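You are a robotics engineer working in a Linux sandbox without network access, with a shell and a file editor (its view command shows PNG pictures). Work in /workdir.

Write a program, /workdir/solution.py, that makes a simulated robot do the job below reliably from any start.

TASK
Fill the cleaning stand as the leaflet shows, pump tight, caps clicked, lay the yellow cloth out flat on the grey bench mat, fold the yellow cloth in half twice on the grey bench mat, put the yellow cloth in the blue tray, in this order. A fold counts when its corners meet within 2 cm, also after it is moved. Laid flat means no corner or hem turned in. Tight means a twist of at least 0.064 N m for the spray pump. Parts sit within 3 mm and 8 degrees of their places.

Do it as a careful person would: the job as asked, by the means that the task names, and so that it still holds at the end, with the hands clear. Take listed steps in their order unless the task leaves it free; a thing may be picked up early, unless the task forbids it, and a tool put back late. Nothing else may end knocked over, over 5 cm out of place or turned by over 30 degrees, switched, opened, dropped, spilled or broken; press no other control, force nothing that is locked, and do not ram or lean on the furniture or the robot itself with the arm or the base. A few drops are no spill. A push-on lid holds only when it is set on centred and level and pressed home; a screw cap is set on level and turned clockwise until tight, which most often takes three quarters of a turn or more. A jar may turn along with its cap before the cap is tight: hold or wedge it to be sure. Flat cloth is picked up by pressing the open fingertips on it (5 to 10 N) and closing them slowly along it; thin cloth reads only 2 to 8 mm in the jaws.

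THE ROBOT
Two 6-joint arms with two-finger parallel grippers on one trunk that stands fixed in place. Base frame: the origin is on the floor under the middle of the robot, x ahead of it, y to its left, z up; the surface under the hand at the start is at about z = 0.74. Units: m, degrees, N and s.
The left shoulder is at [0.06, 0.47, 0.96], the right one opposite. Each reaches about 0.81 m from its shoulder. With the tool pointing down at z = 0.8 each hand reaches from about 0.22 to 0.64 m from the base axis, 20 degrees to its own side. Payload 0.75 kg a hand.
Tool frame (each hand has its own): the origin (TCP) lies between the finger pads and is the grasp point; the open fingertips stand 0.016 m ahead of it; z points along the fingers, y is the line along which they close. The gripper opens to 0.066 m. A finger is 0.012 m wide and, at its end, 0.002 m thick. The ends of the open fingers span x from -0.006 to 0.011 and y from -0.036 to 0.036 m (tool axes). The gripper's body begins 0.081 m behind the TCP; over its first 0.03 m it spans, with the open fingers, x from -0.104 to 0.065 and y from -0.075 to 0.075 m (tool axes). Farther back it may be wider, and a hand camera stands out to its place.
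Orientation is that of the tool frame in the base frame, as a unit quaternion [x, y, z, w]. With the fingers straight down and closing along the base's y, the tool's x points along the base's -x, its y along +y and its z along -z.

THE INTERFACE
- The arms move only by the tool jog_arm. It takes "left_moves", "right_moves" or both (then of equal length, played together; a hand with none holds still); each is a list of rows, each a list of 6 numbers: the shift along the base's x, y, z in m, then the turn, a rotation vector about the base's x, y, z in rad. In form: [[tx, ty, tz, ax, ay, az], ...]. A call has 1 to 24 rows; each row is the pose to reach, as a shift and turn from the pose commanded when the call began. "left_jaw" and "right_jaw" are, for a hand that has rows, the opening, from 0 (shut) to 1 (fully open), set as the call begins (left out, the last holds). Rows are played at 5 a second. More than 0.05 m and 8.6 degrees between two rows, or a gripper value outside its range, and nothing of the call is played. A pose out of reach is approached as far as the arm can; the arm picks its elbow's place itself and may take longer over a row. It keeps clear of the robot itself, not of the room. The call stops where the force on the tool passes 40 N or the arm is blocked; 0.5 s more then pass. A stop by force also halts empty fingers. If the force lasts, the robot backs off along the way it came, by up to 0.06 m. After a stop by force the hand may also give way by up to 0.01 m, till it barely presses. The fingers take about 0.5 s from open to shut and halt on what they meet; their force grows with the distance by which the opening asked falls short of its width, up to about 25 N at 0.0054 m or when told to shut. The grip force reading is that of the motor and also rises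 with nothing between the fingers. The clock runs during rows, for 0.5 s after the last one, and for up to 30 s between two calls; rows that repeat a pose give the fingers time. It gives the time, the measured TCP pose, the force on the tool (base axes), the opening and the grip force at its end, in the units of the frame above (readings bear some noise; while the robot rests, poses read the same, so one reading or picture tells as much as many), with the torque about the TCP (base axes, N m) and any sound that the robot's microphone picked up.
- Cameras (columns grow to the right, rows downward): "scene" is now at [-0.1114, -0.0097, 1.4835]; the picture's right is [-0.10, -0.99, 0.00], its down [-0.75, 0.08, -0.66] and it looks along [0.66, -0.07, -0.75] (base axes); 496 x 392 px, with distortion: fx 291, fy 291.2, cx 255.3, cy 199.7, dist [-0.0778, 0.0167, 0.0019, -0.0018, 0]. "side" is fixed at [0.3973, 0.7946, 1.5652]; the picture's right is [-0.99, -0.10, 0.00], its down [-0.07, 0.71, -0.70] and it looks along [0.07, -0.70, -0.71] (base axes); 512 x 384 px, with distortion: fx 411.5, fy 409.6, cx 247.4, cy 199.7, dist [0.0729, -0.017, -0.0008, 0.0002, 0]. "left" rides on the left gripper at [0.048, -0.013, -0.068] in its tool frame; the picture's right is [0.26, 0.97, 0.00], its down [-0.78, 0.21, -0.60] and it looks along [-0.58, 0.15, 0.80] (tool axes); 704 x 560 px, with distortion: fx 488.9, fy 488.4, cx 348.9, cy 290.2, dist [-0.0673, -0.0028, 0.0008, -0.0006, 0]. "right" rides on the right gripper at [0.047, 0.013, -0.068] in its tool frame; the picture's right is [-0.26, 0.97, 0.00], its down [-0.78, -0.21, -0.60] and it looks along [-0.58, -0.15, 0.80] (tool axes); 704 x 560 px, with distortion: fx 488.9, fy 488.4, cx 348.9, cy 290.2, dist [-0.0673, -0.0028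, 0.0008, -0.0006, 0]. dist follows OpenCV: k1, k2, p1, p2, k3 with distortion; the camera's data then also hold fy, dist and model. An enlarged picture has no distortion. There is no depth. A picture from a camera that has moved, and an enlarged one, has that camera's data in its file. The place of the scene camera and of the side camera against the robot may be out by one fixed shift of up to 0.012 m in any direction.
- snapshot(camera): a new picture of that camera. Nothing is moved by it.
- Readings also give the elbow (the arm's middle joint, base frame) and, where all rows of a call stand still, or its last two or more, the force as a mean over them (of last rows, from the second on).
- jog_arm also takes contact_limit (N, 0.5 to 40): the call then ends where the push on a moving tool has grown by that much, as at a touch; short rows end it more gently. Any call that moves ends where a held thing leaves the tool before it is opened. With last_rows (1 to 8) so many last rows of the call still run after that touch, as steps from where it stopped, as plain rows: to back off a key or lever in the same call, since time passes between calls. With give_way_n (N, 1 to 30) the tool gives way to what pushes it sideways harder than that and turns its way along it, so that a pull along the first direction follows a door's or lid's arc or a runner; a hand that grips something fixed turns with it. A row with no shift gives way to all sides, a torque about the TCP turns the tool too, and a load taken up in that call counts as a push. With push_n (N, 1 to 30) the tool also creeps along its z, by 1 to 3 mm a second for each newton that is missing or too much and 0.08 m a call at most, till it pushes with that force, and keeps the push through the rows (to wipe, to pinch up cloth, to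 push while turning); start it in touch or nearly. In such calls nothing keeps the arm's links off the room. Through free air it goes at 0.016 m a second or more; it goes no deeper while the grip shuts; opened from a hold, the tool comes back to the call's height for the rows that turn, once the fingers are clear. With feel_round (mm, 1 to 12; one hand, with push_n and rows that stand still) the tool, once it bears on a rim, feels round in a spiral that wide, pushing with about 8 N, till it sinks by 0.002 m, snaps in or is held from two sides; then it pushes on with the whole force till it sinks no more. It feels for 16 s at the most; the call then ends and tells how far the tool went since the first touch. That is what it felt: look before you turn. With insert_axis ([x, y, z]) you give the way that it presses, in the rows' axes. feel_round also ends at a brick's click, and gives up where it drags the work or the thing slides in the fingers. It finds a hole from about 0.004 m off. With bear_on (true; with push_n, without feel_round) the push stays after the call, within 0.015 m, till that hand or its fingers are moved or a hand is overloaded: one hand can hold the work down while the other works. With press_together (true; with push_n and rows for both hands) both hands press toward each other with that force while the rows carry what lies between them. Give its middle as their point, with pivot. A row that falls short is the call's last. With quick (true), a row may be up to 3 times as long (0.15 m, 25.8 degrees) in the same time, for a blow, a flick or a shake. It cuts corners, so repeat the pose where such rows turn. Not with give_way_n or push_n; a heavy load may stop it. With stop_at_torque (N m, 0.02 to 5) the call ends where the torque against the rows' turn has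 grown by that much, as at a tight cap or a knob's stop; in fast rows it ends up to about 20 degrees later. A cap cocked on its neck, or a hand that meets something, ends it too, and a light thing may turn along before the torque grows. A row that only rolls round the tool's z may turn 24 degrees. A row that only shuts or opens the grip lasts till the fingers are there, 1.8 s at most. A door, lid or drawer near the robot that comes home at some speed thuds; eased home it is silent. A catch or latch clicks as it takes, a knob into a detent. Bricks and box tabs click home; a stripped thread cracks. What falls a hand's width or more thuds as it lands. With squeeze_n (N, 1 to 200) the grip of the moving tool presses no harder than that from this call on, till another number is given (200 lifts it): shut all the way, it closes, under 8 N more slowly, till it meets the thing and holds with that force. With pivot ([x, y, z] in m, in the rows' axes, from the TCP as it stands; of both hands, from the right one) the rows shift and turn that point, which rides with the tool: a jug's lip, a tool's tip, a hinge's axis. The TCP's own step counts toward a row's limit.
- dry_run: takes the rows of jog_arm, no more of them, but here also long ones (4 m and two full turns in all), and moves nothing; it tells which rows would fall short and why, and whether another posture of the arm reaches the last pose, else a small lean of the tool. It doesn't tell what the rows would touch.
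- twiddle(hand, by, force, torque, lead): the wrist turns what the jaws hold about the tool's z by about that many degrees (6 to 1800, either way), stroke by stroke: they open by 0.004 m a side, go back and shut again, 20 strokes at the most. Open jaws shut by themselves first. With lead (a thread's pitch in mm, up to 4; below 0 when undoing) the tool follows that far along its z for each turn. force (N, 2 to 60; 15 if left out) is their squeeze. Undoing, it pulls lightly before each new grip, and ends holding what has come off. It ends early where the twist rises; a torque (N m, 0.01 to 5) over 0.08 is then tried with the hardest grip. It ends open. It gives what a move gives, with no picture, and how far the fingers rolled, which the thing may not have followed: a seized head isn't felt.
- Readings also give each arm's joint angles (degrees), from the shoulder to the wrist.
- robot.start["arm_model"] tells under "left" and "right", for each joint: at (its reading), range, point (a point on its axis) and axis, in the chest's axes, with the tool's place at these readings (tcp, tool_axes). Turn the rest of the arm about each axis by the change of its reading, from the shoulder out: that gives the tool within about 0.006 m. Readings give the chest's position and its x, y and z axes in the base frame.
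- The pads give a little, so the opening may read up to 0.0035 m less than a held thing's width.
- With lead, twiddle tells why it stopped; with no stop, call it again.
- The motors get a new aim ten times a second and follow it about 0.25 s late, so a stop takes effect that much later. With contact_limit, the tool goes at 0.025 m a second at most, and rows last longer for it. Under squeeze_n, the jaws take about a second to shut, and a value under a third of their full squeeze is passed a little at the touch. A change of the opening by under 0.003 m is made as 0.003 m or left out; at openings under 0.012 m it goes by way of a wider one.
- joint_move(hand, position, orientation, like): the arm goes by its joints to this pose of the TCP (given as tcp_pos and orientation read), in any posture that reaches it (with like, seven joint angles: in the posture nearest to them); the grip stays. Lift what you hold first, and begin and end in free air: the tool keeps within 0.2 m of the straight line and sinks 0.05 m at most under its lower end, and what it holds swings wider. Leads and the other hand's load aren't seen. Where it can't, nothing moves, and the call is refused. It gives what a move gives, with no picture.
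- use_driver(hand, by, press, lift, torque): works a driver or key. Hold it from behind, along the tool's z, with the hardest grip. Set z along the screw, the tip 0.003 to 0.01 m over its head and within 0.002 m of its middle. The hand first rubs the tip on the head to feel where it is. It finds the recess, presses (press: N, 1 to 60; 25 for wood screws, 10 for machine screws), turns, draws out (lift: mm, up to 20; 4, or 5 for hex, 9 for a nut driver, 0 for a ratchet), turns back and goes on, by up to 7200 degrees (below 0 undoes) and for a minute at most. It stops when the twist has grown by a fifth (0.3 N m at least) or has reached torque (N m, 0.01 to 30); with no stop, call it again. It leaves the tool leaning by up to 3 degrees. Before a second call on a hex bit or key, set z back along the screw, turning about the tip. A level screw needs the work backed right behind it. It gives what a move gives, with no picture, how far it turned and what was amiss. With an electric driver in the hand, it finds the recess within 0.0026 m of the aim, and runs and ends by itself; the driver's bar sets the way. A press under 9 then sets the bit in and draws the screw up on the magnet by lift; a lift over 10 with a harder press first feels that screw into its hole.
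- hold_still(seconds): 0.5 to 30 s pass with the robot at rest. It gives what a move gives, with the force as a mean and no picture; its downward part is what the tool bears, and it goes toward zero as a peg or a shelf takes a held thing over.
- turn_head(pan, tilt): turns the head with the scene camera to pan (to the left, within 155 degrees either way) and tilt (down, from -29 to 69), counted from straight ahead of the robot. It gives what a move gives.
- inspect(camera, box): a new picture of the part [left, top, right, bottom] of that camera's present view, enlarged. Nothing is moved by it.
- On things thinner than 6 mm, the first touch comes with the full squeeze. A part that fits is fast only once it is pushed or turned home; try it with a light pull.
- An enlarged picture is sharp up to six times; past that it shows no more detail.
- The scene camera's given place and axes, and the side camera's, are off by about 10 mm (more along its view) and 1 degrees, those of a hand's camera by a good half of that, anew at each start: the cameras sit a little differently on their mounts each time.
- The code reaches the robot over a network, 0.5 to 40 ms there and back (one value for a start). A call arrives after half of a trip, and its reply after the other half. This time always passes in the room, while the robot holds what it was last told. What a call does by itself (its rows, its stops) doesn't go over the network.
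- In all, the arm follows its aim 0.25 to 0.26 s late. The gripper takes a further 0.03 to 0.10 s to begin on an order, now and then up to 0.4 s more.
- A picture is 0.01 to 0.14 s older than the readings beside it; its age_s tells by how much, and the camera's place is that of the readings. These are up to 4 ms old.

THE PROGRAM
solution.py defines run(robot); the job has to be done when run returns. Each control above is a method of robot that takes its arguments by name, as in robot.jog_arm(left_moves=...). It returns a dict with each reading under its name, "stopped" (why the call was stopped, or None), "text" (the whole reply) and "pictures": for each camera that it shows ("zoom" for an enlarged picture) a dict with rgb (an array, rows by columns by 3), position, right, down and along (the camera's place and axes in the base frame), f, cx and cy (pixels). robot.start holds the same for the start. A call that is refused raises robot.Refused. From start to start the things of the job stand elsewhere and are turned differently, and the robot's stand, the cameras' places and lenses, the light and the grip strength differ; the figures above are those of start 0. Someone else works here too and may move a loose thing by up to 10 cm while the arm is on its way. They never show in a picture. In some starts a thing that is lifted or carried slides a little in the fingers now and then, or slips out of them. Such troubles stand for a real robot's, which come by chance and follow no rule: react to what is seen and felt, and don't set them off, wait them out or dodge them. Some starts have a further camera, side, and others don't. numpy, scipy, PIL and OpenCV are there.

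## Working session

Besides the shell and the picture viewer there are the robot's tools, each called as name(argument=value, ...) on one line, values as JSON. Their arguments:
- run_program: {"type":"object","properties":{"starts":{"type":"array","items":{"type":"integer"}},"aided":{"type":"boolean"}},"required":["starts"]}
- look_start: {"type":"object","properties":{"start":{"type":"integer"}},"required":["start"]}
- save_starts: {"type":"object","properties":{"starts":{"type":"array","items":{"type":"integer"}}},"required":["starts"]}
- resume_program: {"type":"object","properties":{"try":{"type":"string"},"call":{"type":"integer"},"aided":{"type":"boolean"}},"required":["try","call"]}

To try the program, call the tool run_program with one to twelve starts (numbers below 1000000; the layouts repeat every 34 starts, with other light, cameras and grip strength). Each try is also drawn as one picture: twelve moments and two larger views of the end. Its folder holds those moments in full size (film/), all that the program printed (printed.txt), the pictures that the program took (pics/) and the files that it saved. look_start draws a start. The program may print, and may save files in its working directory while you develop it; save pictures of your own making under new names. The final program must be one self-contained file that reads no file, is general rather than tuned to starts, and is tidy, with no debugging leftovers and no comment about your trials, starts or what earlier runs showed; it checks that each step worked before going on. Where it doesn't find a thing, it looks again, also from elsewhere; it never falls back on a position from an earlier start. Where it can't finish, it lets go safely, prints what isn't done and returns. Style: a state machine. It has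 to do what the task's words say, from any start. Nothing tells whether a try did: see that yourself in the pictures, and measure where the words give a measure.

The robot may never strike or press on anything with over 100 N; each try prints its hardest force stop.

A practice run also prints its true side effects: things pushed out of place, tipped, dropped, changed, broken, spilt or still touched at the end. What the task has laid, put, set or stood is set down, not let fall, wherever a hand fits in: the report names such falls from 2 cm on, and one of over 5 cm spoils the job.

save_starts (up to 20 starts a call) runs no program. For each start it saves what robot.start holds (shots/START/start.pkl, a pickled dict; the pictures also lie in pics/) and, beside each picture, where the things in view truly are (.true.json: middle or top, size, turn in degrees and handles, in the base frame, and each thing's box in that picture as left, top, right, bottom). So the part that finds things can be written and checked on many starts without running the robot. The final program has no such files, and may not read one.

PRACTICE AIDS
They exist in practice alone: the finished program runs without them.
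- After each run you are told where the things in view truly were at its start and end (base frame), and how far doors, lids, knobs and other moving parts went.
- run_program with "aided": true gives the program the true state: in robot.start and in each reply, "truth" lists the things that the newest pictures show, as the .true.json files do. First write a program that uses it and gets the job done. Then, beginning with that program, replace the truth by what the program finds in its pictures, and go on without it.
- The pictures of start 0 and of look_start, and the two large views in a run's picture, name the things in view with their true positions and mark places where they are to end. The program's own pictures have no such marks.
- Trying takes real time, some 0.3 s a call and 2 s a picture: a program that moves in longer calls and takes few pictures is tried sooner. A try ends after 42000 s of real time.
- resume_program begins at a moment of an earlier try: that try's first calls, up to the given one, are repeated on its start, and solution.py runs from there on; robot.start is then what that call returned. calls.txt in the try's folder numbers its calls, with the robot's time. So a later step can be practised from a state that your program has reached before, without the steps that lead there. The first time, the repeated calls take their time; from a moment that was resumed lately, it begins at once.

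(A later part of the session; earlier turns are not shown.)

```bash
cd /workdir; cat parts/p40_arm.py parts/p50_shapes.py
```

```text
# ---------------------------------------------------------------- moving the arms

ROW_SHIFT, ROW_TURN, MOST_ROWS = 0.048, 8.3 * DEG, 24


class Arm:
    """One arm: where it truly is, and how far its soft, rubbing joints have to be led."""

    def __init__(self, hand, calibration, reply):
        self.hand = hand
        self.calibration = calibration
        self.read(reply)
        self.aim = self.q.copy()
        self.lean = np.zeros(6)
        self.goal = self.pose
        self.anchored = False

    def read(self, reply):
        self.q = read_joints(self.hand, reply)
        self.width = reply[self.hand + "_grip_width"]
        self.force = np.array(reply[self.hand + "_contact_force"])

    @property
    def pose(self):
        return forward(self.hand, self.q + self.calibration.offsets(self.hand))

    def joints_for(self, pose):
        return inverse(self.hand, pose) - self.calibration.offsets(self.hand)

    def give(self, q):
        """How far each joint sags under its aim, and the half width of its friction band."""
        _, wrist, tool, axes = chain(self.hand, q)
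        lever = (length((wrist - SHOULDER[self.hand])[:2]) + length((tool.p - SHOULDER[self.hand])[:2])) / 2
        hanging = -np.cross(axes[3:5], tool.p - wrist)[:, 2]
        sag = np.array([0, 3.0 * lever - 0.15, 0.4, 1.7 * hanging[0], 1.7 * hanging[1] - 0.05, 0])
        band = np.array([0.33, 0.45 + 1.6 * lever, 0.6, 0.5, 0.4, 0.4])
        return sag * DEG, band * DEG

    def aims_along(self, poses):
        """Joint aims that lead the true tool through the poses."""
        aims, place = [], self.q.copy()
        for pose in poses:
            q = self.joints_for(pose)
            sag, band = self.give(q)
            moves = np.abs(q - place) > 0.08 * DEG
            self.lean = np.where(moves, np.sign(q - place), self.lean * 0.7)
            place = np.where(moves, q, place)
            aims.append(q - sag + self.lean * band)
        return aims

    def correcting_aim(self, pose):
        """The aim that takes each joint the rest of the way from where it has stuck."""
        q = self.joints_for(pose)
        sag, band = self.give(q)
        side = np.sign(q - self.q)
        lead = self.aim + sag - self.q
        moves = np.abs(q - self.q) > np.array([0.06, 0.07, 0.07, 0.12, 0.12, 0.3]) * DEG
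        self.lean = np.where(moves, side, self.lean)
        return np.where(moves, q - sag + side * np.maximum(0.85 * band, side * lead), self.aim)

    def path_to(self, pose, step, ease=True):
        """Poses on the straight way there, turning the way round that the wrist can go."""
        start = self.pose
        a, b = inverse(self.hand, start), inverse(self.hand, pose)
        move = start.offset_to(pose)
        halfway = forward(self.hand, (a + b) / 2).R
        other = move[3:] - 2 * np.pi * unit(move[3:])
        if length(move[3:]) > 1.5 and (length(rotvec_of(turn(other / 2) @ start.R @ halfway.T))
                                       < length(rotvec_of(turn(move[3:] / 2) @ start.R @ halfway.T))):
            move[3:] = other
        rows = max(length(move[:3]) / step, length(move[3:]) / (7.5 * DEG))
        count = max(1, int(np.ceil(rows)))
        shares = np.arange(1, count + 1) / count
        if ease and rows > 0.5 and step > 0.015:
            shares = np.r_[shares[:-1], 1 - 0.2 / count, 1]
        return [Pose(start.p + move[:3] * s, turn(move[3:] * s) @ start.R) for s in shares]


class Cell:
    """The robot with both arms and its cameras."""

    def __init__(self, robot):
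        self.robot = robot
        self.calibration = Calibration()
        self.arms = {hand: Arm(hand, self.calibration, robot.start) for hand in HANDS}
        self.scene = robot.start["pictures"]["scene"]
        self.lens = {camera: robot.start["pictures"][camera] for camera in HANDS}
        self.heard = ""

    def call(self, control, **arguments):
        try:
            reply = getattr(self.robot, control)(**arguments)
        except self.robot.Refused as refusal:
            raise Trouble(f"{control} was refused: {refusal}") from refusal
        for arm in self.arms.values():
            if arm.hand + "_tcp_pos" in reply:
                arm.read(reply)
        self.heard += reply["text"]
        return reply

    def anchor(self, hand, pose):
        """Go there by the joints, through free air; afterwards the commanded pose is known."""
        arm = self.arms[hand]
        aim = arm.aims_along([pose])[-1]
        commanded = forward(hand, aim)
        self.call("joint_move", hand=hand, position=commanded.p.tolist(),
                  orientation=Rotation.from_matrix(commanded.R).as_quat().tolist())
        arm.aim, arm.goal, arm.anchored = aim, pose, True

    def play(self, aims, jaws=None, **options):
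        """Send joint aims, a list for each hand, as rows; returns why the robot stopped, if it did."""
        count = max(len(own) for own in aims.values())
        rows = {hand: [self.arms[hand].aim] for hand in aims}
        for k in range(count):
            ends = {hand: own[min(k, len(own) - 1)] for hand, own in aims.items()}
            steps = [forward(hand, rows[hand][-1]).offset_to(forward(hand, ends[hand])) for hand in aims]
            parts = int(max(max(length(s[:3]) / ROW_SHIFT, length(s[3:]) / ROW_TURN) for s in steps)) + 1
            for hand in aims:
                rows[hand] += list(np.linspace(rows[hand][-1], ends[hand], parts + 1)[1:])
        pending = {hand: own[1:] for hand, own in rows.items()}
        while any(pending.values()):
            arguments = dict(options)
            for hand in aims:
                arm, batch = self.arms[hand], pending[hand][:MOST_ROWS]
                start = forward(hand, arm.aim)
                arguments[hand + "_moves"] = [start.offset_to(forward(hand, aim)).tolist() for aim in batch]
                if jaws and hand in jaws:
                    arguments[hand + "_jaw"] = float(np.clip(jaws[hand] / JAW_SPAN, 0, 1))
                arm.aim, pending[hand] = batch[-1], pending[hand][MOST_ROWS:]
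            stopped = self.call("jog_arm", **arguments)["stopped"]
            if stopped:
                for hand in aims:
                    arm = self.arms[hand]
                    arm.aim, arm.anchored = arm.q - arm.give(arm.q)[0], False
                return stopped
        return None

    def follow(self, paths, jaws=None, **options):
        """Lead the hands through lists of true poses."""
        aims = {hand: self.arms[hand].aims_along(path) for hand, path in paths.items()}
        for hand, path in paths.items():
            self.arms[hand].goal = path[-1]
        stopped = self.play(aims, jaws, **options)
        if stopped:
            raise Trouble("the move was stopped: " + stopped)

    def move(self, hand, pose, step=0.04, jaw=None, **options):
        self.follow({hand: self.arms[hand].path_to(pose, step)}, None if jaw is None else {hand: jaw}, **options)

    def move_both(self, poses, step=0.04, jaws=None):
        self.follow({hand: self.arms[hand].path_to(pose, step) for hand, pose in poses.items()}, jaws)

    def settle(self, hand, pose=None, within=0.7 * MM, upright=1.5 * MM, tries=4):
        """Work the joints' friction off until the tool is at the pose."""
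        arm = self.arms[hand]
        arm.goal = pose = pose or arm.goal
        for _ in range(tries):
            miss = arm.pose.offset_to(pose)
            if length(miss[:2]) < within and abs(miss[2]) < upright and length(miss[3:]) < 0.7 * DEG:
                break
            self.play({hand: [arm.correcting_aim(pose)]})

    def set_jaw(self, hand, width, rows=2, **options):
        self.play({hand: [self.arms[hand].aim] * rows}, {hand: width}, **options)

    def shot(self, camera, box=None):
        """A new picture, or an enlarged part of it, as (camera, basis of its pose, view)."""
        if box is None:
            picture = self.call("snapshot", camera=camera)["pictures"][camera]
        else:
            picture = self.call("inspect", camera=camera, box=[int(round(b)) for b in box])["pictures"]["zoom"]
        if camera == "scene" and box is None:
            self.scene = picture
        basis = given_pose(picture) if camera == "scene" else self.arms[camera].q
        return camera, basis, View(picture, self.calibration.camera_pose(camera, basis))

    def box_around(self, camera, points, margin):
        """The part of a camera's present view that holds the points, with a margin in metres."""
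        if camera == "scene":
            view = View(self.scene, self.calibration.camera_pose("scene", given_pose(self.scene)))
        else:
            view = View(self.lens[camera], self.calibration.camera_pose(camera, self.arms[camera].q))
        points = np.reshape(points, (-1, 3))
        pixels = view.project(points)
        half = np.ptp(pixels, axis=0) / 2 + margin / view.pixel_size(points.mean(0))
        half = view.size * np.clip((half / view.size).max(), 1 / 12, 0.5)
        middle = np.clip((pixels.min(0) + pixels.max(0)) / 2, half, view.size - half)
        return np.r_[middle - half, middle + half]


def looking_at(hand, place, yaw, target):
    """The tool pose at this place whose camera has the target between and above the fingers."""
    pose = Pose(place, tool_down(yaw))
    for _ in range(3):
        camera = pose * CAMERA_MOUNT[hand]
        pose.R = turn_between(camera.R @ unit([0, -0.08, 1]), unit(target - camera.p)) @ pose.R
    return pose


# ---------------------------------------------------------------- shapes and their edges

def ring(centre, radius, spacing):
    """Points and tangents of a level circle."""
    a = np.linspace(0, 2 * np.pi, max(14, int(2 * np.pi * radius / spacing)), endpoint=False)
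    out = np.c_[np.cos(a), np.sin(a), 0 * a]
    return centre + radius * out, np.cross(UP, out)


def line(start, end, spacing):
    count = max(1, int(round(length(end - start) / spacing)))
    return start + np.outer((np.arange(count) + 0.5) / count, end - start), np.tile(unit(end - start), (count, 1))


def joined(curves):
    return tuple(np.concatenate(part) for part in zip(*curves))


class Turned:
    """A round thing, given in mm as (radius, height) from foot to top, with circles marked on it."""

    def __init__(self, profile, marks=(), spacing=2.0):
        profile = np.array(profile, float) * MM
        self.profile = np.r_[[[0, profile[0, 1]]], profile, [[0, profile[-1, 1]]]]
        self.marks = np.reshape(marks, (-1, 2)) * MM
        self.spacing = spacing * MM
        self.radius, self.height = profile.max(0)
        steps = unit(np.diff(self.profile, axis=0))
        self.normals = np.c_[steps[:, 1], -steps[:, 0]]

    def radius_at(self, z):
        r, heights = self.profile[1:-1].T
        return np.interp(z, heights + 1e-7 * np.arange(len(r)), r, left=-1, right=-1)

    def distance(self, points):
        """Roughly how far points, in the thing's own axes, lie outside it."""
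        r, z = np.hypot(points[..., 0], points[..., 1]), points[..., 2]
        if r.min() > self.radius + 0.02:
            return np.hypot(r - self.radius, np.maximum(z - self.height, 0))
        flat, start, step = np.stack([r, z], -1)[..., None, :], self.profile[:-1], np.diff(self.profile, axis=0)
        share = np.clip(((flat - start) * step).sum(-1) / (step * step).sum(-1), 0, 1)
        return length(flat - start - share[..., None] * step).min(-1) * np.where(r < self.radius_at(z), -1, 1)

    def hides(self, points, eye):
        """Which points lie behind the thing as seen from the eye."""
        rays = unit(eye - points)
        middle = np.einsum("ij,ij->i", [0, 0, self.height / 2] - points, rays)
        steps = np.linspace(-1, 1, 60) * np.hypot(self.height / 2, self.radius) + middle[:, None]
        probe = points[:, None] + rays[:, None] * np.maximum(steps, 0.001)[..., None]
        return (np.hypot(probe[..., 0], probe[..., 1]) < self.radius_at(probe[..., 2]) - 0.25 * MM).any(1)

    def edges(self, eye):
        """Points and tangents of the outline and the creases that show from the eye."""
        curves, reach = [], np.hypot(eye[0], eye[1])

        def facing(points, k):
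            return np.einsum("ij,ij->i", unit(points * [1, 1, 0]) * self.normals[k, 0] + UP * self.normals[k, 1],
                             eye - points) > 0

        for k, ((r0, z0), (r1, z1), (out, up)) in enumerate(zip(self.profile, self.profile[1:], self.normals)):
            if abs(out * r0 - up * (eye[2] - z0)) < out * reach:
                side = np.arccos((out * r0 - up * (eye[2] - z0)) / (out * reach))
                for way in (heading(bearing(eye) + side), heading(bearing(eye) - side)):
                    curves.append(line(way * r0 + UP * z0, way * r1 + UP * z1, self.spacing))
            if k:
                points, tangents = ring(UP * z0, r0, self.spacing)
                below, above = facing(points, k - 1), facing(points, k)
                shown = below | above if self.normals[k - 1] @ self.normals[k] < 0.5 else below ^ above
                curves.append((points[shown], tangents[shown]))
        points, tangents = joined(curves + [ring(UP * z, r, self.spacing) for r, z in self.marks])
        shown = ~self.hides(points, eye)
        return points[shown], tangents[shown]


class Slab:
    """A box with rounded upright corners that stands on its origin, with chamfered holes in its top; in mm."""

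    CHAMFER = 1.2 * MM

    def __init__(self, size, corner, holes=(), spacing=3.0):
        self.size, self.corner, self.spacing = np.array(size, float) * MM, corner * MM, spacing * MM
        self.holes = np.reshape(holes, (-1, 3)) * MM
        self.radius, self.height = length(self.size[:2]) / 2, self.size[2]

    def distance(self, points):
        beyond = np.abs(points - UP * self.height / 2) - self.size / 2
        return length(np.maximum(beyond, 0)) + np.minimum(beyond.max(-1), 0)

    def hides(self, points, eye):
        rays = eye - points + 1e-9
        ends = (np.array([-1, 1])[:, None, None] * (self.size / 2 - MM) + UP * self.height / 2 - points) / rays
        return np.maximum(ends.min(0).max(1), 0) < np.minimum(ends.max(0).min(1), 1)

    def edges(self, eye):
        curves = []
        for x, y, radius in self.holes:
            points, tangents = ring([x, y, self.height - self.CHAMFER], radius, self.spacing / 2)
            lip = (np.cross(tangents, UP) + UP) * self.CHAMFER
            behind_lip = np.einsum("ij,ij->i", eye - points, np.cross(tangents, lip)) > 0
            curves.append((points + lip * behind_lip[:, None], tangents))
        for k in range(4):
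            out, along = heading(k * np.pi / 2), heading((k + 1) * np.pi / 2)
            middle, half = out * self.size / 2, along * (self.size / 2 - self.corner)
            for z in (self.height, 0) if (eye - middle) @ out > 0 else (self.height,):
                curves.append(line(middle - half + UP * z, middle + half + UP * z, self.spacing))
        return joined(curves)


class Thing:
    """A shape at a pose."""

    def __init__(self, shape, pose):
        self.shape, self.pose = shape, pose

    def point(self, height):
        return self.pose.world(UP * height)

    def distance(self, points):
        return self.shape.distance(self.pose.local(points))

    def edges(self, view, others=()):
        """The points of its edges that this view shows, and the edges' normals in the picture."""
        points, tangents = self.shape.edges(self.pose.local(view.pose.p))
        points, tangents = self.pose.world(points), tangents @ self.pose.R.T
        pixels = view.project(points)
        shown = view.shows(pixels, 4) & (view.pose.local(points)[:, 2] > 0.02)
        for other in others:
            if other is not self and shown.any() and other.stands_before(self, view.pose.p):
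                shown[shown] = ~other.shape.hides(other.pose.local(points[shown]), other.pose.local(view.pose.p))
        along = unit(view.project(points + tangents * 0.1 * MM) - pixels)
        return points[shown], along[shown, ::-1] * [1, -1]

    def stands_before(self, other, eye):
        spans = [(thing.point(thing.shape.height / 2) - eye, np.hypot(thing.shape.radius, thing.shape.height / 2))
                 for thing in (self, other)]
        return angle_between(spans[0][0], spans[1][0]) < sum(size / length(way) for way, size in spans)


def gradients(view, blur):
    """The picture's slopes along its columns and rows, in units of its own grain."""
    if ("slopes", blur) not in view.cache:
        tone = cv2.GaussianBlur(np.sqrt(view.rgb.astype(np.float32) + 12), (0, 0), blur)
        slopes = [cv2.Sobel(tone, cv2.CV_32F, *order, ksize=1) for order in ((1, 0), (0, 1))]
        grain = 2.5 * np.median(length(slopes[0][::5, ::5])) + 0.25 / blur
        view.cache["slopes", blur] = [(slope / grain) for slope in slopes]
    return view.cache["slopes", blur]


def edge_strength(view, pixels, normals, blur):
    """How clearly an edge with the given normal runs through each pixel; pixels are (points, tries, 2)."""
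    dx, dy = (sample(slope, pixels) for slope in gradients(view, blur))
    nx, ny = normals[:, 0, None, None], normals[:, 1, None, None]
    return np.maximum(length(dx * nx + dy * ny) - 0.7 * length(dx * ny - dy * nx), 0)


def twists(shifts=(), turns=(), about=np.zeros(3)):
    """The ways a thing may have moved, each of one standard error; about is taken from its origin."""
    return np.array([np.r_[shift, 0, 0, 0] for shift in shifts] + [np.r_[np.cross(about, w), w] for w in turns])


def twisted(pose, twist):
    return Pose(pose.p + twist[:3], turn(twist[3:]) @ pose.R)


def best_of(thing, views, tries, others=(), coarse=1.0 * MM):
    """The pose, among these twists of the thing, at which its edges show best."""
    total = np.zeros(len(tries))
    for view in views:
        points, normals = thing.edges(view, others)
        if len(points) > 5:
            points, normals = (part[::1 + len(points) // 130] for part in (points, normals))
            blur = 1.0 if coarse < 1.6 * view.pixel_size(thing.pose.p) else 2.5
            turns = Rotation.from_rotvec(tries[:, 3:]).as_matrix()
            moved = np.einsum("tij,nj->nti", turns, points - thing.pose.p) + thing.pose.p + tries[:, :3]
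            total += np.tanh(edge_strength(view, view.project(moved), normals, blur) / 2).sum(0)
    return twisted(thing.pose, tries[total.argmax()])


def fit_edges(thing, views, freedom, others=(), reaches=(3, 1.8, 1.2, 0.9)):
    """Move the thing within its freedom till its edges lie on those in the views.

    Returns the share of its edges that each view bears out, and how many points it shows of them.
    """
    start, amounts = thing.pose, np.zeros(len(freedom))
    for reach in np.array(reaches) * MM:
        rows, misses, weights, shares, counts = [np.zeros((0, len(freedom)))], [[]], [[]], [], []
        for view in views:
            points, normals = thing.edges(view, others)
            counts.append(len(points))
            if len(points) < 6:
                shares.append(0.0)
                continue
            size, pixels = view.pixel_size(points.mean(0)), view.project(points)
            steps = np.linspace(-1, 1, 21) * max(reach / size, 2.5)
            strength = edge_strength(view, pixels[:, None] + steps[:, None] * normals[:, None], normals, 1.0)
            left, here, right = strength[:, :-2], strength[:, 1:-1], strength[:, 2:]
            peaks = np.where((here >= left) & (here >= right), here, 0)
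            pick = np.arange(len(points)), (np.sqrt(peaks) * (1 - 0.6 * (steps[1:-1] / steps[-1]) ** 2)).argmax(1)
            shift = 0.5 * (right - left)[pick] / np.maximum((2 * here - left - right)[pick], 1e-6)
            found = (steps[1:-1][pick[1]] + np.clip(shift, -0.5, 0.5) * (steps[1] - steps[0])) * size
            moves = freedom[:, None, :3] + np.cross(freedom[:, None, 3:], points - thing.pose.p)
            rows.append(np.einsum("knc,nc->nk", view.project(points + moves * 1e-3) - pixels, normals) * size / 1e-3)
            misses.append(found)
            weights.append(np.tanh(peaks[pick] / 2) ** 2 / (0.4 * MM + 1.5 * size) ** 2)
            shares.append(np.mean((peaks[pick] > 0.8) & (np.abs(found) < 0.45 * MM + 0.7 * size)))
        rows, misses, weights = np.concatenate(rows), np.concatenate(misses), np.concatenate(weights)
        step = np.zeros(len(freedom))
        for _ in range(5):
            weighted = rows.T * weights / (1 + ((misses - rows @ step) / (reach / 3)) ** 2)
            step = np.linalg.solve(weighted @ rows + np.eye(len(freedom)), weighted @ misses - amounts)
        amounts += step
        thing.pose = twisted(start, amounts @ freedom)
    return np.array(shares), np.array(counts)


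def grid_of(*axes):
    """All sums of one twist from each list."""
    return np.array([sum(choice) for choice in itertools.product(*axes)])


def level_search(reach, step):
    steps = np.arange(-reach, reach + step / 2, step)[:, None]
    return grid_of(steps * np.eye(6)[0], steps * np.eye(6)[1])
```

```bash
cd /workdir/dev; cat build.py mk.py harness.py e_common.py e_cloth.py e3.py dv.py mont.py tab.py
```

```text
import glob,sys
def source(): return ''.join(open(f).read() for f in sorted(glob.glob('/workdir/parts/p*.py'))).rstrip()+'\n'
def load():
    import types
    m=types.ModuleType('sol'); sys.modules['sol']=m
    open('/workdir/out/sol_src.py','w').write(source())
    exec(compile(source(),'/workdir/out/sol_src.py','exec'),m.__dict__); return m
"""mk.py exp.py -> solution.py = parts + experiment (which defines exp(robot))"""
import sys,build
src=build.source().replace('def run(robot)','def run_job(robot)')
src+='\n\nimport sys,traceback,pickle,time\nsys.path.insert(0,"/workdir/dev")\nfrom harness import Tap\ncv2.setNumThreads(1)\n'+open(sys.argv[1]).read()+'''
def run(robot):
    global note,TAP
    TAP=Tap(robot); note=TAP.note
    try: exp(TAP)
    except Exception: note(traceback.format_exc())
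    TAP.end()
'''
open('/workdir/solution.py','w').write(src); compile(src,'solution.py','exec')
"""Dev wrapper: logs calls and notes; used as solution.py's helper."""
import pickle,time,re,os,sys,traceback
import numpy as np
np.set_printoptions(precision=2,suppress=True,linewidth=220)
class Tap:
    def __init__(s,robot):
        s.r=robot; s.Refused=robot.Refused; s.start=robot.start; s.n=0; s.t=0; s.f=open('log.pkl','wb'); s.txt=open('notes.txt','w'); s.truth={}; s.t0=time.time(); s.npic=0; s.tag=''
        s.keep('start',{},robot.start)
    def keep(s,name,k,r):
        for t in r.get('truth',[]): s.truth[t['name']]=t
        s.t=r.get('t',s.t); s.last=r
        e={a:b for a,b in r.items() if a!='pictures'}; e['pics']={c:{a:b for a,b in p.items() if a!='rgb'} for c,p in r['pictures'].items()}; e['n']=s.n; e['args']=k
        if name!='start':
            import cv2
            for c,p in r['pictures'].items():
                os.makedirs('img',exist_ok=True); cv2.imwrite('img/%04d.png'%s.n,p['rgb'][...,::-1],[cv2.IMWRITE_PNG_COMPRESSION,1])
        pickle.dump((name,e),s.f); s.f.flush()
        extra=[l for l in r.get('text','').split('\n') if not re.match(r"(t:|left[_ ]|right[_ ]|chest |head pan|taken|[\d.]+ times|truth)",l) and l.strip()]
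        if name!='start' and (extra or r.get('stopped')): s.note('  <',name,r.get('stopped') or '','|',' / '.join(extra)[:300])
    def __getattr__(s,name):
        def f(**k):
            try: r=getattr(s.r,name)(**k)
            except s.Refused as e: s.note('  < REFUSED',name,e); raise
            s.n+=1; s.keep(name,k,r); return r
        return f
    def note(s,*w): print('[%d %.0fs]'%(s.n,s.t),*w,file=s.txt,flush=True)
    def end(s): s.note('END wall %.0f cpu %.0f'%(time.time()-s.t0,time.process_time()))
def read_log(run):
    f=open(run+'/log.pkl','rb'); L=[]
    while True:
        try: L.append(pickle.load(f))
        except Exception: return L
SURVEY = {"left": [(-0.20, 0.46, 0.97, -50), (-0.30, 0.34, 1.03, -80), (-0.26, 0.17, 0.96, -5), (-0.08, 0.10, 0.96, 60), (-0.07, 0.34, 0.99, -55)],
          "right": [(-0.07, -0.12, 0.96, 40), (-0.08, -0.12, 1.08, 120), (-0.07, -0.30, 0.96, 120), (-0.23, -0.30, 1.02, 30), (-0.29, -0.14, 0.98, 70)]}
PARK={'left':Pose([0.22,0.56,1.05],tool_down(0)),'right':Pose([0.24,-0.52,1.05],tool_down(0))}
def quick_cal(robot):
    c=Cell(robot)
    for h in HANDS: c.anchor(h,PARK[h])
    c.call('turn_head',pan=3,tilt=50); c.shot('scene')
    tx,ty=robot.truth['blue tray']['centre'][:2]; st=np.array([tx+0.09,ty+0.57,0.77])
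    shots=[c.shot('scene',c.box_around('scene',st+[-0.1,0,0],0.27)),c.shot('scene',c.box_around('scene',st+[0.1,0,0.08],0.22))]
    for k in range(5):
        P={h:looking_at(h,[st[0]+v[0],v[1],v[2]],v[3]*DEG,st+[0.02,0,0.02]) for h in HANDS for v in [SURVEY[h][k]]}
        c.move_both(P,0.045); shots+=[c.shot(h) for h in HANDS]
    t=time.time(); sup=c.calibration.solve(shots); v=c.calibration.values
    note('cal',sup,time.time()-t,v[:6]/DEG,v[6:9]/MM,v[12:18]/DEG,v[18:21]/MM,v[24:27]/MM,v[27:]/DEG)
    pickle.dump(v,open('cal.pkl','wb'))
    return c,st
def rep(c,h,tag=''):
    a=c.arms[h]; m=a.goal.offset_to(a.pose)
    note(tag,'p',a.pose.p*1e3,'err',m[:3]*1e3,m[3:]/DEG,'lag',(a.aim-a.q)/DEG,'F',a.force,'w',a.width)
exec(open('/workdir/dev/e_common.py').read())
import os
S=int(os.getcwd().split('start')[-1])
TIP=np.array([0.0035,0,0.016])
def tip_floor(R,w):
    pts=np.array([[x,y,16.2] for x in (-1.5,9) for y in (-w*500,w*500)])*MM
    return (pts@R.T)[:,2].min()
def ok(h,P,bend=20):
    q=inverse(h,P); return q[2]>bend*DEG and abs(q[5])<165*DEG and q[4]<120*DEG
def pinch_pose(h,pt,close,w):
    best=None
    for skew in np.array([0,10,-10,20,-20,30,-30,40,-40])*DEG:
        yaw=bearing(close)+np.pi/2+skew
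        if heading(yaw)@(pt-SHOULDER[h])<0: yaw+=np.pi
        for tilt in np.arange(0,42,2)*DEG:
            R=tool_down(yaw,tilt); p=pt-R@TIP; p[2]=TABLE-tip_floor(R,w)
            if ok(h,Pose(p,R)):
                cost=tilt+1.5*abs(skew)
                if best is None or cost<best[0]: best=(cost,Pose(p,R),tilt/DEG,skew/DEG)
                break
    if best: note('pinch',h,pt*100,'tilt,skew',best[2:])
def held_at(h,tip,R):
    ax=np.cross(unit(at_height(tip-SHOULDER[h],0)),UP)
    for t in np.arange(0,100,1)*DEG:
        R2=turn(ax*t)@R; P=Pose(tip-R2@TIP,R2)
        if ok(h,P,24): return P
    raise Trouble('reach %s %s'%(h,tip))
def upright(R): return turn_between(R[:,2],-UP)@R
def carry(c,tips,Rs,step=0.03):
    """tips: {hand: list of waypoints}; Rs: {hand: list of untilted R}"""
    n=len(next(iter(tips.values()))); paths={h:[] for h in tips}
    cur={h:(c.arms[h].pose.world(TIP),upright(c.arms[h].pose.R)) for h in tips}
    for k in range(n):
        m=int(np.ceil(max(max(length(tips[h][k]-cur[h][0])/step,length(rotvec_of(Rs[h][k]@cur[h][1].T))/(7*DEG)) for h in tips)))or 1
        for h in tips:
            a,b=Pose(*cur[h]),Pose(tips[h][k],Rs[h][k])
            for s in np.arange(1,m+1)/m:
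                x=a.toward(b,s); paths[h].append(held_at(h,x.p,x.R))
            cur[h]=(b.p,b.R)
    c.follow(paths)
def jaws(c,J,rows=1): c.play({h:[c.arms[h].aim]*rows for h in J},J)
def pinch(c,P,w=0.045,depth=0.002):
    c.move_both({h:p.shifted([0,0,0.12]) for h,p in P.items()},0.045,{h:w for h in P})
    c.move_both({h:p.shifted([0,0,0.025]) for h,p in P.items()})
    c.move_both({h:p.shifted([0,0,-depth]) for h,p in P.items()},0.012)
    for h in P: rep(c,h,'down')
    jaws(c,{h:w*0.5 for h in P}); jaws(c,{h:0 for h in P},2)
    c.move_both({h:p.shifted([0,0,0.03]) for h,p in P.items()},0.015)
    note('widths',[c.arms[h].width for h in P])
    return all(c.arms[h].width>0.001 for h in P)
def release(c,H,w=0.025):
    jaws(c,{h:w for h in H},2)
    c.move_both({h:c.arms[h].pose.shifted([0,0,0.05]) for h in H},0.025)
    c.move_both({h:held_at(h,c.arms[h].pose.world(TIP)+[0,0,0.1],upright(c.arms[h].pose.R)) for h in H},0.045)
    c.move_both({h:PARK[h] for h in H},0.047)
def look(c,tag,ctr,r=0.22):
    c.shot('scene',c.box_around('scene',ctr,r)); t=TAP.truth['yellow cloth']; C=np.array(t['own_corners'])
    note('LOOK',tag,t['lies_open'],'top',t['top_z'],C.ravel()*100); return C,np.array(t['centre'])
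def resume_cell(robot,run):
    import harness
    L=harness.read_log(run); 
    robot.start['pictures']=dict({k:dict(v,rgb=np.zeros((560,704,3),np.uint8) if k in HANDS else np.zeros((392,496,3),np.uint8)) for k,v in L[0][1]['pics'].items()})
    for n,e in L:
        for t in e.get('truth',[]):
            if t['name'] not in robot.truth: robot.truth[t['name']]=t
    c=Cell(robot); c.calibration.values=pickle.load(open(run+'/cal.pkl','rb')); pickle.dump(c.calibration.values,open('cal.pkl','wb'))
    for h in HANDS: c.anchor(h,PARK[h].shifted([0,0,0.01]))
    c.shot('scene'); return c
exec(open('/workdir/dev/e_cloth.py').read())
def exp(robot):
    c,st=quick_cal(robot); T=robot.truth
    tx,ty=T['blue tray']['centre'][:2]; xn=tx-0.175; yc=ty+0.285; mid=np.array([xn+0.15,yc,0.74])
    c.move_both(PARK); c.call('turn_head',pan=float(np.degrees(bearing(mid+[0.11,0,0]))),tilt=50); c.shot('scene')
    C,ctr=look(c,'begin',mid)
    def spots(C,ctr):
        along=unit(at_height(C[2]-C[3],0)); inw=np.cross(UP,along); inw*=np.sign(inw@(ctr-C[3]))
        return along,inw,C[3]+along*0.018+inw*0.015,C[2]-along*0.018+inw*0.015
    along,inw,a,b=spots(C,ctr)
    PL=pinch_pose('left',a,inw,0.045)
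    if PL is None:
        pinch(c,{'right':pinch_pose('right',a,inw,0.045)}); R=upright(c.arms['right'].pose.R)
        carry(c,{'right':[np.array([a[0],a[1]+0.1,0.78]),np.array([xn+0.03,ty+0.38,0.75])]},{'right':[R,rot_z(-0.4)@R]}); release(c,['right'])
        C,ctr=look(c,'moved',mid); along,inw,a,b=spots(C,ctr); PL=pinch_pose('left',a,inw,0.045)
    good=pinch(c,{'left':PL,'right':pinch_pose('right',b,inw,0.045)}); look(c,'pinched',mid)
    rot=rot_z(wrap(-np.pi/2-bearing(along))); Rs={h:rot@upright(c.arms[h].pose.R) for h in HANDS}
    def both(*pts,step=0.03): carry(c,{h:[np.array([x,yc+s*sp/2,0.74+z]) for x,z,sp in pts] for h,s in zip(HANDS,(1,-1))},{h:[Rs[h]]*len(pts) for h in HANDS},step)
    both((xn+0.14,0.22,0.23),(xn+0.17,0.34,0.25)); jaws(c,{h:0 for h in HANDS},3); look(c,'hang',np.array([xn+0.17,yc,0.93]),0.24)
    for h in HANDS: rep(c,h,'hang')
    both((xn+0.32,0.33,0.258)); both((xn+0.32,0.30,0.258),(xn+0.02,0.02,0.258),(xn+0.015,0.01,0.258),step=0.025)
    look(c,'down',mid); release(c,HANDS); C,ctr=look(c,'laid',mid)
"""offline helpers: views from a run's log"""
import build,pickle,cv2,numpy as np
from harness import read_log
from mont import mont
sol=build.load(); globals().update({k:v for k,v in sol.__dict__.items() if not k.startswith('__')})
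class Run:
    def __init__(s,name,cal=None):
        s.dir='/workdir/runs/'+name; s.L=read_log(s.dir); s.cal=Calibration(); s.cal.values=pickle.load(open(cal or s.dir+'/cal.pkl','rb'))
        s.q=[]; q={}; s.T=[]; T={}; s.w=[]; w={}
        for n,e in s.L:
            for h in HANDS:
                if h+'_tcp_pos' in e: q[h]=read_joints(h,e); w[h]=e[h+'_grip_width']
            for t in e.get('truth',[]): T[t['name']]=t
            s.q.append(dict(q)); s.T.append(dict(T)); s.w.append(dict(w))
    def tool(s,n,h): return forward(h,s.q[n][h]+s.cal.offsets(h))
    def view(s,n):
        e=s.L[n][1]; cam=e['args']['camera']; p=dict(list(e['pics'].values())[0]); p['rgb']=np.ascontiguousarray(cv2.imread(s.dir+'/img/%04d.png'%n)[...,::-1])
        v=View(p,s.cal.camera_pose(cam,given_pose(p) if cam=='scene' else s.q[n][cam])); v.camera=cam; return v
    def shots(s): return [n for n,(name,e) in enumerate(s.L) if name in('snapshot','inspect')]
def draw(im,v,pts,col=(0,0,255),closed=False,k=1):
    cv2.polylines(im,[np.rint(((v.project(np.asarray(pts))+0.5)*k-0.5)*16).astype(np.int32)],closed,col,1,cv2.LINE_AA,4)
def bgr(v,k=1,g=1):
    im=np.ascontiguousarray((255*(v.rgb[...,::-1]/255)**g).astype(np.uint8)); return im if k==1 else cv2.resize(im,None,fx=k,fy=k,interpolation=cv2.INTER_CUBIC)
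import sys, cv2, numpy as np
def mont(ims, cols, w=None, labels=None):
    if w is None: w=ims[0].shape[1]
    h=int(max(i.shape[0]*w/i.shape[1] for i in ims))
    rows=(len(ims)+cols-1)//cols
    M=np.zeros((rows*h,cols*w,3),np.uint8)
    for k,i in enumerate(ims):
        hh=int(i.shape[0]*w/i.shape[1])
        j=cv2.resize(i,(w,hh),interpolation=cv2.INTER_AREA if w<i.shape[1] else cv2.INTER_CUBIC)
        if labels: cv2.putText(j,str(labels[k]),(4,16),0,0.5,(0,0,255),1,cv2.LINE_AA)
        M[k//cols*h:k//cols*h+hh,k%cols*w:k%cols*w+w]=j
    return M
if __name__=='__main__':
    out=sys.argv[1]; cols=int(sys.argv[2]); w=int(sys.argv[3]); fs=sys.argv[4:]
    cv2.imwrite(out,mont([cv2.imread(f) for f in fs],cols,w,[f[-26:-4] for f in fs]))
import json,glob,pickle
def truth(s):
    T={}
    for f in sorted(glob.glob(f'/workdir/shots/{s}/pics/*.true.json')):
        for t in json.load(open(f))['things']:
            T.setdefault(t['name'],t)
    return T
if __name__=='__main__':
  names=set()
  for s in range(36):
    T=truth(s); names|=set(T)
    def c(n):
        if n not in T: return '    --      '
        p=T[n].get('centre',T[n].get('top')); return '%.2f,%5.2f'%(p[0],p[1])
    print(s,' | '.join(c(n) for n in ['spray bottle','swab tube','dust blower','dust brush','spray pump','blue cap','green cap','yellow cloth','blue tray','grey bench mat']),T['blue tray']['yaw'],T['blue tray']['foot_top_z'][0],T['drilled block']['yaw'],T['spray pump']['yaw'] if 'spray pump' in T else None,T['yellow cloth']['lies_open'])
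  print(names)
```

View /workdir/start0/pics/000_scene.png

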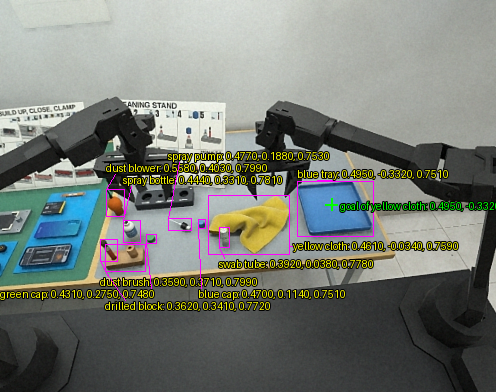

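```bash
cd /workdir; ls start0/pics shots/3 shots/3/pics runs/008_start13 runs/008_start13/img; cat shots/3/pics/*scene.true.json | head -c 3000
```

```text
runs/008_start13:
cal.pkl
calls.txt
film
film.png
img
log.pkl
notes.txt
pics
printed.txt
solution.py

runs/008_start13/img:
0004.png
0005.png
0006.png
0008.png
0009.png
0011.png
0012.png
0014.png
0015.png
0017.png
0018.png
0020.png
0021.png
0024.png
0025.png
0032.png
0035.png
0038.png
0043.png

shots/3:
pics
start.pkl

shots/3/pics:
000_left.json
000_left.png
000_left.true.json
000_right.json
000_right.png
000_right.true.json
000_scene.json
000_scene.png
000_scene.true.json
000_side.json
000_side.png
000_side.true.json

start0/pics:
000_left.json
000_left.png
000_right.json
000_right.png
000_scene.json
000_scene.png
000_side.json
000_side.png
{"time_s": 0.0, "things": [{"name": "spray bottle", "centre": [0.382, -0.014, 0.781], "size": [0.034, 0.034, 0.082], "yaw": -131.0, "tilt": 0, "foot_top_z": [0.74, 0.822], "box": [256, 191, 266, 210]}, {"name": "swab tube", "centre": [0.389, 0.378, 0.778], "size": [0.024, 0.024, 0.076], "yaw": -170.0, "tilt": 0, "foot_top_z": [0.74, 0.815], "box": [142, 189, 156, 206]}, {"name": "dust blower", "centre": [0.52, 0.348, 0.799], "size": [0.045, 0.045, 0.118], "yaw": -173.0, "tilt": 0, "foot_top_z": [0.74, 0.858], "box": [158, 154, 172, 179]}, {"name": "dust brush", "centre": [0.319, 0.265, 0.799], "size": [0.017, 0.016, 0.11], "yaw": -104.0, "tilt": 0, "foot_top_z": [0.744, 0.854], "box": [169, 201, 181, 219]}, {"name": "spray pump", "centre": [0.479, 0.242, 0.753], "size": [0.022, 0.022, 0.088], "yaw": -81.0, "tilt": 94, "foot_top_z": [0.739, 0.767], "box": [181, 179, 204, 185]}, {"name": "blue cap", "centre": [0.397, 0.231, 0.751], "size": [0.022, 0.022, 0.022], "yaw": 74.0, "tilt":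 0, "foot_top_z": [0.74, 0.761], "box": [189, 196, 196, 204]}, {"name": "green cap", "centre": [0.325, 0.05, 0.748], "size": [0.026, 0.026, 0.016], "yaw": -130.0, "tilt": 0, "foot_top_z": [0.74, 0.756], "box": [239, 214, 246, 224]}, {"name": "yellow cloth", "centre": [0.517, -0.12, 0.759], "corners": [[0.62, -0.178, 0.751], [0.497, 0.002, 0.759], [0.397, -0.114, 0.743], [0.469, -0.218, 0.771]], "top_z": 0.793, "own_corners": [[0.489, -0.031, 0.743], [0.553, -0.105, 0.743], [0.608, -0.157, 0.767], [0.397, -0.114, 0.743]], "lies_open": 0.32, "box": [256, 156, 317, 203]}, {"name": "grey bench mat", "top": [0.595, -0.07, 0.74], "size": [0.88, 0.68], "yaw": -90.0}, {"name": "care tray", "top": [0.445, -0.382, 0.744], "size": [0.204, 0.204], "yaw": -90.0}, {"name": "drilled block", "centre": [0.312, 0.236, 0.772], "size": [0.11, 0.048, 0.064], "yaw": -104.0, "tilt": 0, "foot_top_z": [0.74, 0.804], "box": [169, 211, 205, 232]}, {"name": "blue tray", "centre": [0.445, -0.382, 0.751], "size": [0.21, 0.21, 0.022], "yaw": -90.0, "tilt": 0, "foot_top_z": [0.74, 0.762], "box": [327, 169, 394, 217]}, {"name": "leaflet", "centre": [0.728, 0.143, 0.873], "size": [0.42, 0.193, 0.265], "yaw": -93.0, "tilt": 0, "foot_top_z": [0.74, 1.005], "box": [164, 74, 277, 159]}]}
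```

```bash
cd /workdir/dev; python3 mont.py ../out/m.png 4 500 ../runs/008_start13/img/00{05,06,08,09,11,12,14,15,17,18,20,21}.png; cat ../runs/008_start13/notes.txt | head -30; python3 tab.py | cut -c1-200
```

```text
[21 20s] cal [ 55 131 133 102 152 115 142  63  30  99  74  87] 4.234139919281006 [ 1.24 -0.21  0.35 -3.    0.82 -0.08] [-2.09  2.02 -6.86] [ 0.01  0.2  -0.22  0.78  0.01  1.14] [-2.57  2.65  2.28] [ 4.68  2.91 -0.02] [ 1.55  0.19 -0.34]
[25 29s] LOOK begin 0.33 top 0.794 [ 54.1   1.2  74.3  56.5  -9.5  74.3  57.4 -21.8  78.3  42.   -2.9  74.3]
[25 29s] pinch left [44.3  -3.35 74.3 ] tilt,skew (np.float64(12.0), np.float64(0.0))
[25 29s] pinch right [ 57.43 -19.46  78.3 ] tilt,skew (np.float64(0.0), np.float64(0.0))
[28 35s] down p [444.3  -35.75 758.89] err [ 1.24 -2.19  3.17] [-0.62  0.1  -0.23] lag [ 0.2  -0.41 -0.14  0.1  -0.71 -0.11] F [-11.3  15.8   6.6] w 0.045
[28 35s] down p [ 578.94 -196.57  760.31] err [2.47 0.72 6.11] [-0.02 -0.83  0.22] lag [ 0.14  0.4  -1.03  0.07 -0.21  0.11] F [-20.8 -11.9   9. ] w 0.0454
[31 44s] widths [0.0047, 0.0029]
[32 44s] LOOK pinched 0.29 top 0.796 [ 54.1   1.2  74.3  56.5  -9.5  74.3  58.3 -20.7  77.5  43.3  -2.4  75.7]
[35 48s] LOOK hang 0.17 top 1.093 [ 46.1   4.4  83.8  46.8 -23.9  85.5  44.2 -23.9 108.4  43.9   4.1 106.4]
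[35 48s] hang p [ 436.92   31.76 1095.83] err [1.3  2.15 0.13] [ 0.16 -0.44 -0.13] lag [ 0.19 -2.24 -0.78  0.08  0.11  0.  ] F [ 17.2 -23.2  11.6] w 0.0043
[35 48s] hang p [ 440.58 -226.77 1095.1 ] err [ 0.59 -1.27 -0.9 ] [-0.03 -0.01  0.39] lag [-0.17  0.08 -1.34  0.03  0.68  0.16] F [-14.5  -8.2 -11. ] w 0.0025
[38 55s] LOOK down 0.85 top 0.767 [ 53.7   5.4  74.3  51.9 -24.2  74.3  28.8 -24.   75.4  27.2   4.3  74.3]
[43 62s] LOOK laid 0.87 top 0.775 [ 53.8   5.4  74.3  52.  -24.2  74.3  27.9 -25.4  74.7  25.5   3.7  74.3]
[43 62s] END wall 269 cpu 6
0 0.44, 0.33 | 0.39, 0.04 | 0.56, 0.40 | 0.36, 0.37 | 0.48, 0.19 | 0.47, 0.11 | 0.43, 0.28 | 0.46,-0.03 | 0.49,-0.33 | 0.65,-0.02 -90.0 0.74 -86.0 -121.0 0.35
1 0.30, 0.08 | 0.40, 0.23 | 0.46, 0.43 | 0.30, 0.32 | 0.47, 0.32 | 0.33, 0.40 | 0.38, 0.15 | 0.43,-0.02 | 0.45,-0.28 | 0.59, 0.03 -90.0 0.74 -71.0 69.0 0.33
2 0.36, 0.21 | 0.38,-0.09 | 0.31, 0.13 | 0.43, 0.11 | 0.33, 0.29 | 0.38,-0.04 | 0.43, 0.27 | 0.48,-0.21 | 0.45,-0.43 | 0.59,-0.12 -90.0 0.74 -80.0 158.0 0.37
3 0.38,-0.01 | 0.39, 0.38 | 0.52, 0.35 | 0.32, 0.27 | 0.48, 0.24 | 0.40, 0.23 | 0.33, 0.05 | 0.52,-0.12 | 0.45,-0.38 | 0.59,-0.07 -90.0 0.74 -104.0 -81.0 0.32
4 0.47, 0.11 | 0.38,-0.03 | 0.44, 0.24 | 0.31, 0.29 | 0.32, 0.07 | 0.39, 0.06 | 0.53, 0.34 | 0.45,-0.13 | 0.45,-0.38 | 0.59,-0.07 -90.0 0.74 -95.0 -139.0 0.37
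5 0.49, 0.14 | 0.49, 0.33 | 0.37, 0.10 | 0.38, 0.35 | 0.37, 0.21 | 0.44, 0.43 | 0.29,-0.02 | 0.54,-0.09 | 0.45,-0.33 |     --       -90.0 0.74 -60.0 -164.0 0.31
6 0.44, 0.34 | 0.45, 0.19 | 0.47, 0.09 | 0.32, 0.30 | 0.38, 0.12 | 0.51, 0.41 | 0.39, 0.21 | 0.39,-0.07 | 0.40,-0.33 | 0.55,-0.02 -90.0 0.74 -82.0 -65.0 0.23
7 0.44, 0.20 | 0.55,-0.08 | 0.32, 0.24 | 0.30, 0.17 | 0.42, 0.04 | 0.42,-0.06 | 0.34, 0.00 | 0.53,-0.20 | 0.45,-0.43 | 0.59,-0.12 -90.0 0.74 -86.0 -131.0 0.36
8 0.36,-0.03 | 0.52,-0.09 | 0.31, 0.03 | 0.30, 0.30 | 0.44, 0.13 | 0.30, 0.10 | 0.37, 0.20 | 0.48,-0.21 | 0.40,-0.43 | 0.55,-0.12 -90.0 0.74 -105.0 -107.0 0.35
9 0.43, 0.18 | 0.47, 0.10 | 0.30, 0.32 | 0.31, 0.24 | 0.47, 0.37 | 0.44, 0.04 | 0.32,-0.06 | 0.53,-0.11 | 0.45,-0.38 | 0.59,-0.07 -90.0 0.74 -102.0 137.0 0.38
10 0.41,-0.15 | 0.35,-0.01 | 0.29,-0.06 | 0.32, 0.21 | 0.51, 0.24 | 0.53,-0.10 | 0.40, 0.22 | 0.48,-0.24 | 0.45,-0.48 | 0.59,-0.17 -90.0 0.74 -103.0 -179.0 0.24
11 0.39,-0.14 | 0.45, 0.05 | 0.46, 0.14 | 0.34, 0.14 | 0.38,-0.01 | 0.45,-0.00 | 0.46, 0.22 | 0.51,-0.23 | 0.45,-0.48 | 0.59,-0.17 -90.0 0.74 -98.0 119.0 0.24
12 0.43, 0.16 | 0.38, 0.25 | 0.49, 0.40 | 0.33, 0.39 | 0.32, 0.47 | 0.37, 0.03 | 0.31, 0.23 | 0.51,-0.03 | 0.45,-0.28 | 0.59, 0.03 -90.0 0.74 -93.0 -172.0 0.36
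13 0.39, 0.28 | 0.34, 0.11 | 0.47, 0.32 | 0.29, 0.32 | 0.42, 0.20 | 0.37, 0.37 | 0.52, 0.06 | 0.53,-0.09 | 0.45,-0.38 | 0.59,-0.07 -90.0 0.74 -86.0 164.0 0.33
14 0.36, 0.35 | 0.46, 0.20 | 0.48, 0.11 | 0.32, 0.21 | 0.40, 0.02 | 0.46, 0.27 | 0.32, 0.01 | 0.55,-0.12 | 0.45,-0.38 | 0.59,-0.07 -90.0 0.74 -84.0 -80.0 0.34
15 0.47, 0.10 | 0.47, 0.26 | 0.36, 0.32 | 0.31, 0.19 | 0.33, 0.03 | 0.44, 0.16 | 0.40, 0.05 | 0.42,-0.14 | 0.45,-0.38 | 0.59,-0.07 -90.0 0.74 -92.0 -118.0 0.24
16 0.40, 0.17 | 0.44, 0.04 | 0.54, 0.31 | 0.36, 0.31 | 0.44, 0.26 | 0.47, 0.17 | 0.49, 0.10 | 0.50,-0.12 | 0.49,-0.38 | 0.65,-0.07 -90.0 0.74 -89.0 95.0 0.37
17 0.39, 0.35 | 0.40, 0.19 | 0.47, 0.38 | 0.33, 0.25 | 0.45, 0.09 | 0.45, 0.17 | 0.39, 0.09 | 0.53,-0.12 | 0.45,-0.38 | 0.59,-0.07 -90.0 0.74 -101.0 -116.0 0.25
18 0.44, 0.00 | 0.23, 0.16 | 0.39, 0.29 | 0.32, 0.19 | 0.47, 0.29 | 0.40, 0.20 | 0.39, 0.11 | 0.44,-0.21 | 0.40,-0.43 | 0.55,-0.12 -90.0 0.74 -105.0 35.0 0.37
19 0.43, 0.35 | 0.38, 0.12 | 0.49, 0.28 | 0.29, 0.27 | 0.38, 0.34 | 0.43, 0.16 | 0.48, 0.03 | 0.41,-0.14 | 0.45,-0.38 | 0.59,-0.07 -90.0 0.74 -85.0 -105.0 0.25
20 0.49, 0.37 | 0.31, 0.06 | 0.30, 0.34 | 0.35, 0.19 | 0.40,-0.00 | 0.47, 0.05 | 0.32,-0.06 | 0.52,-0.15 | 0.45,-0.38 | 0.59,-0.07 -90.0 0.74 -102.0 109.0 0.38
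21 0.46, 0.43 | 0.41, 0.09 | 0.36, 0.23 | 0.32, 0.43 | 0.44, 0.29 | 0.31, 0.08 | 0.53, 0.08 | 0.46,-0.04 | 0.45,-0.28 | 0.59, 0.03 -90.0 0.74 -98.0 76.0 0.35
22 0.30,-0.09 | 0.45, 0.15 | 0.51, 0.26 | 0.32, 0.13 | 0.42, 0.25 | 0.42, 0.03 | 0.45, 0.10 | 0.44,-0.22 | 0.45,-0.48 | 0.59,-0.17 -90.0 0.74 -70.0 156.0 0.24
23 0.45, 0.17 | 0.45, 0.22 | 0.51, 0.42 | 0.30, 0.43 | 0.36, 0.07 | 0.38, 0.31 | 0.47, 0.33 | 0.45,-0.03 | 0.45,-0.28 | 0.59, 0.03 -90.0 0.74 -95.0 88.0 0.23Traceback (most recent call last):
  File "/workdir/dev/tab.py", line 15, in <module>
    print(s,' | '.join(c(n) for n in ['spray bottle','swab tube','dust blower','dust brush','spray pump','blue cap','green cap','yellow cloth','blue tray','grey bench mat']),T['blue tray']['yaw'],T['blue tray']['foot_top_z'][0],T['drilled block']['yaw'],T['spray pump']['yaw'] if 'spray pump' in T else None,T['yellow cloth']['lies_open'])
                                                                                                                                                                              ~^^^^^^^^^^^^^
KeyError: 'blue tray'
```

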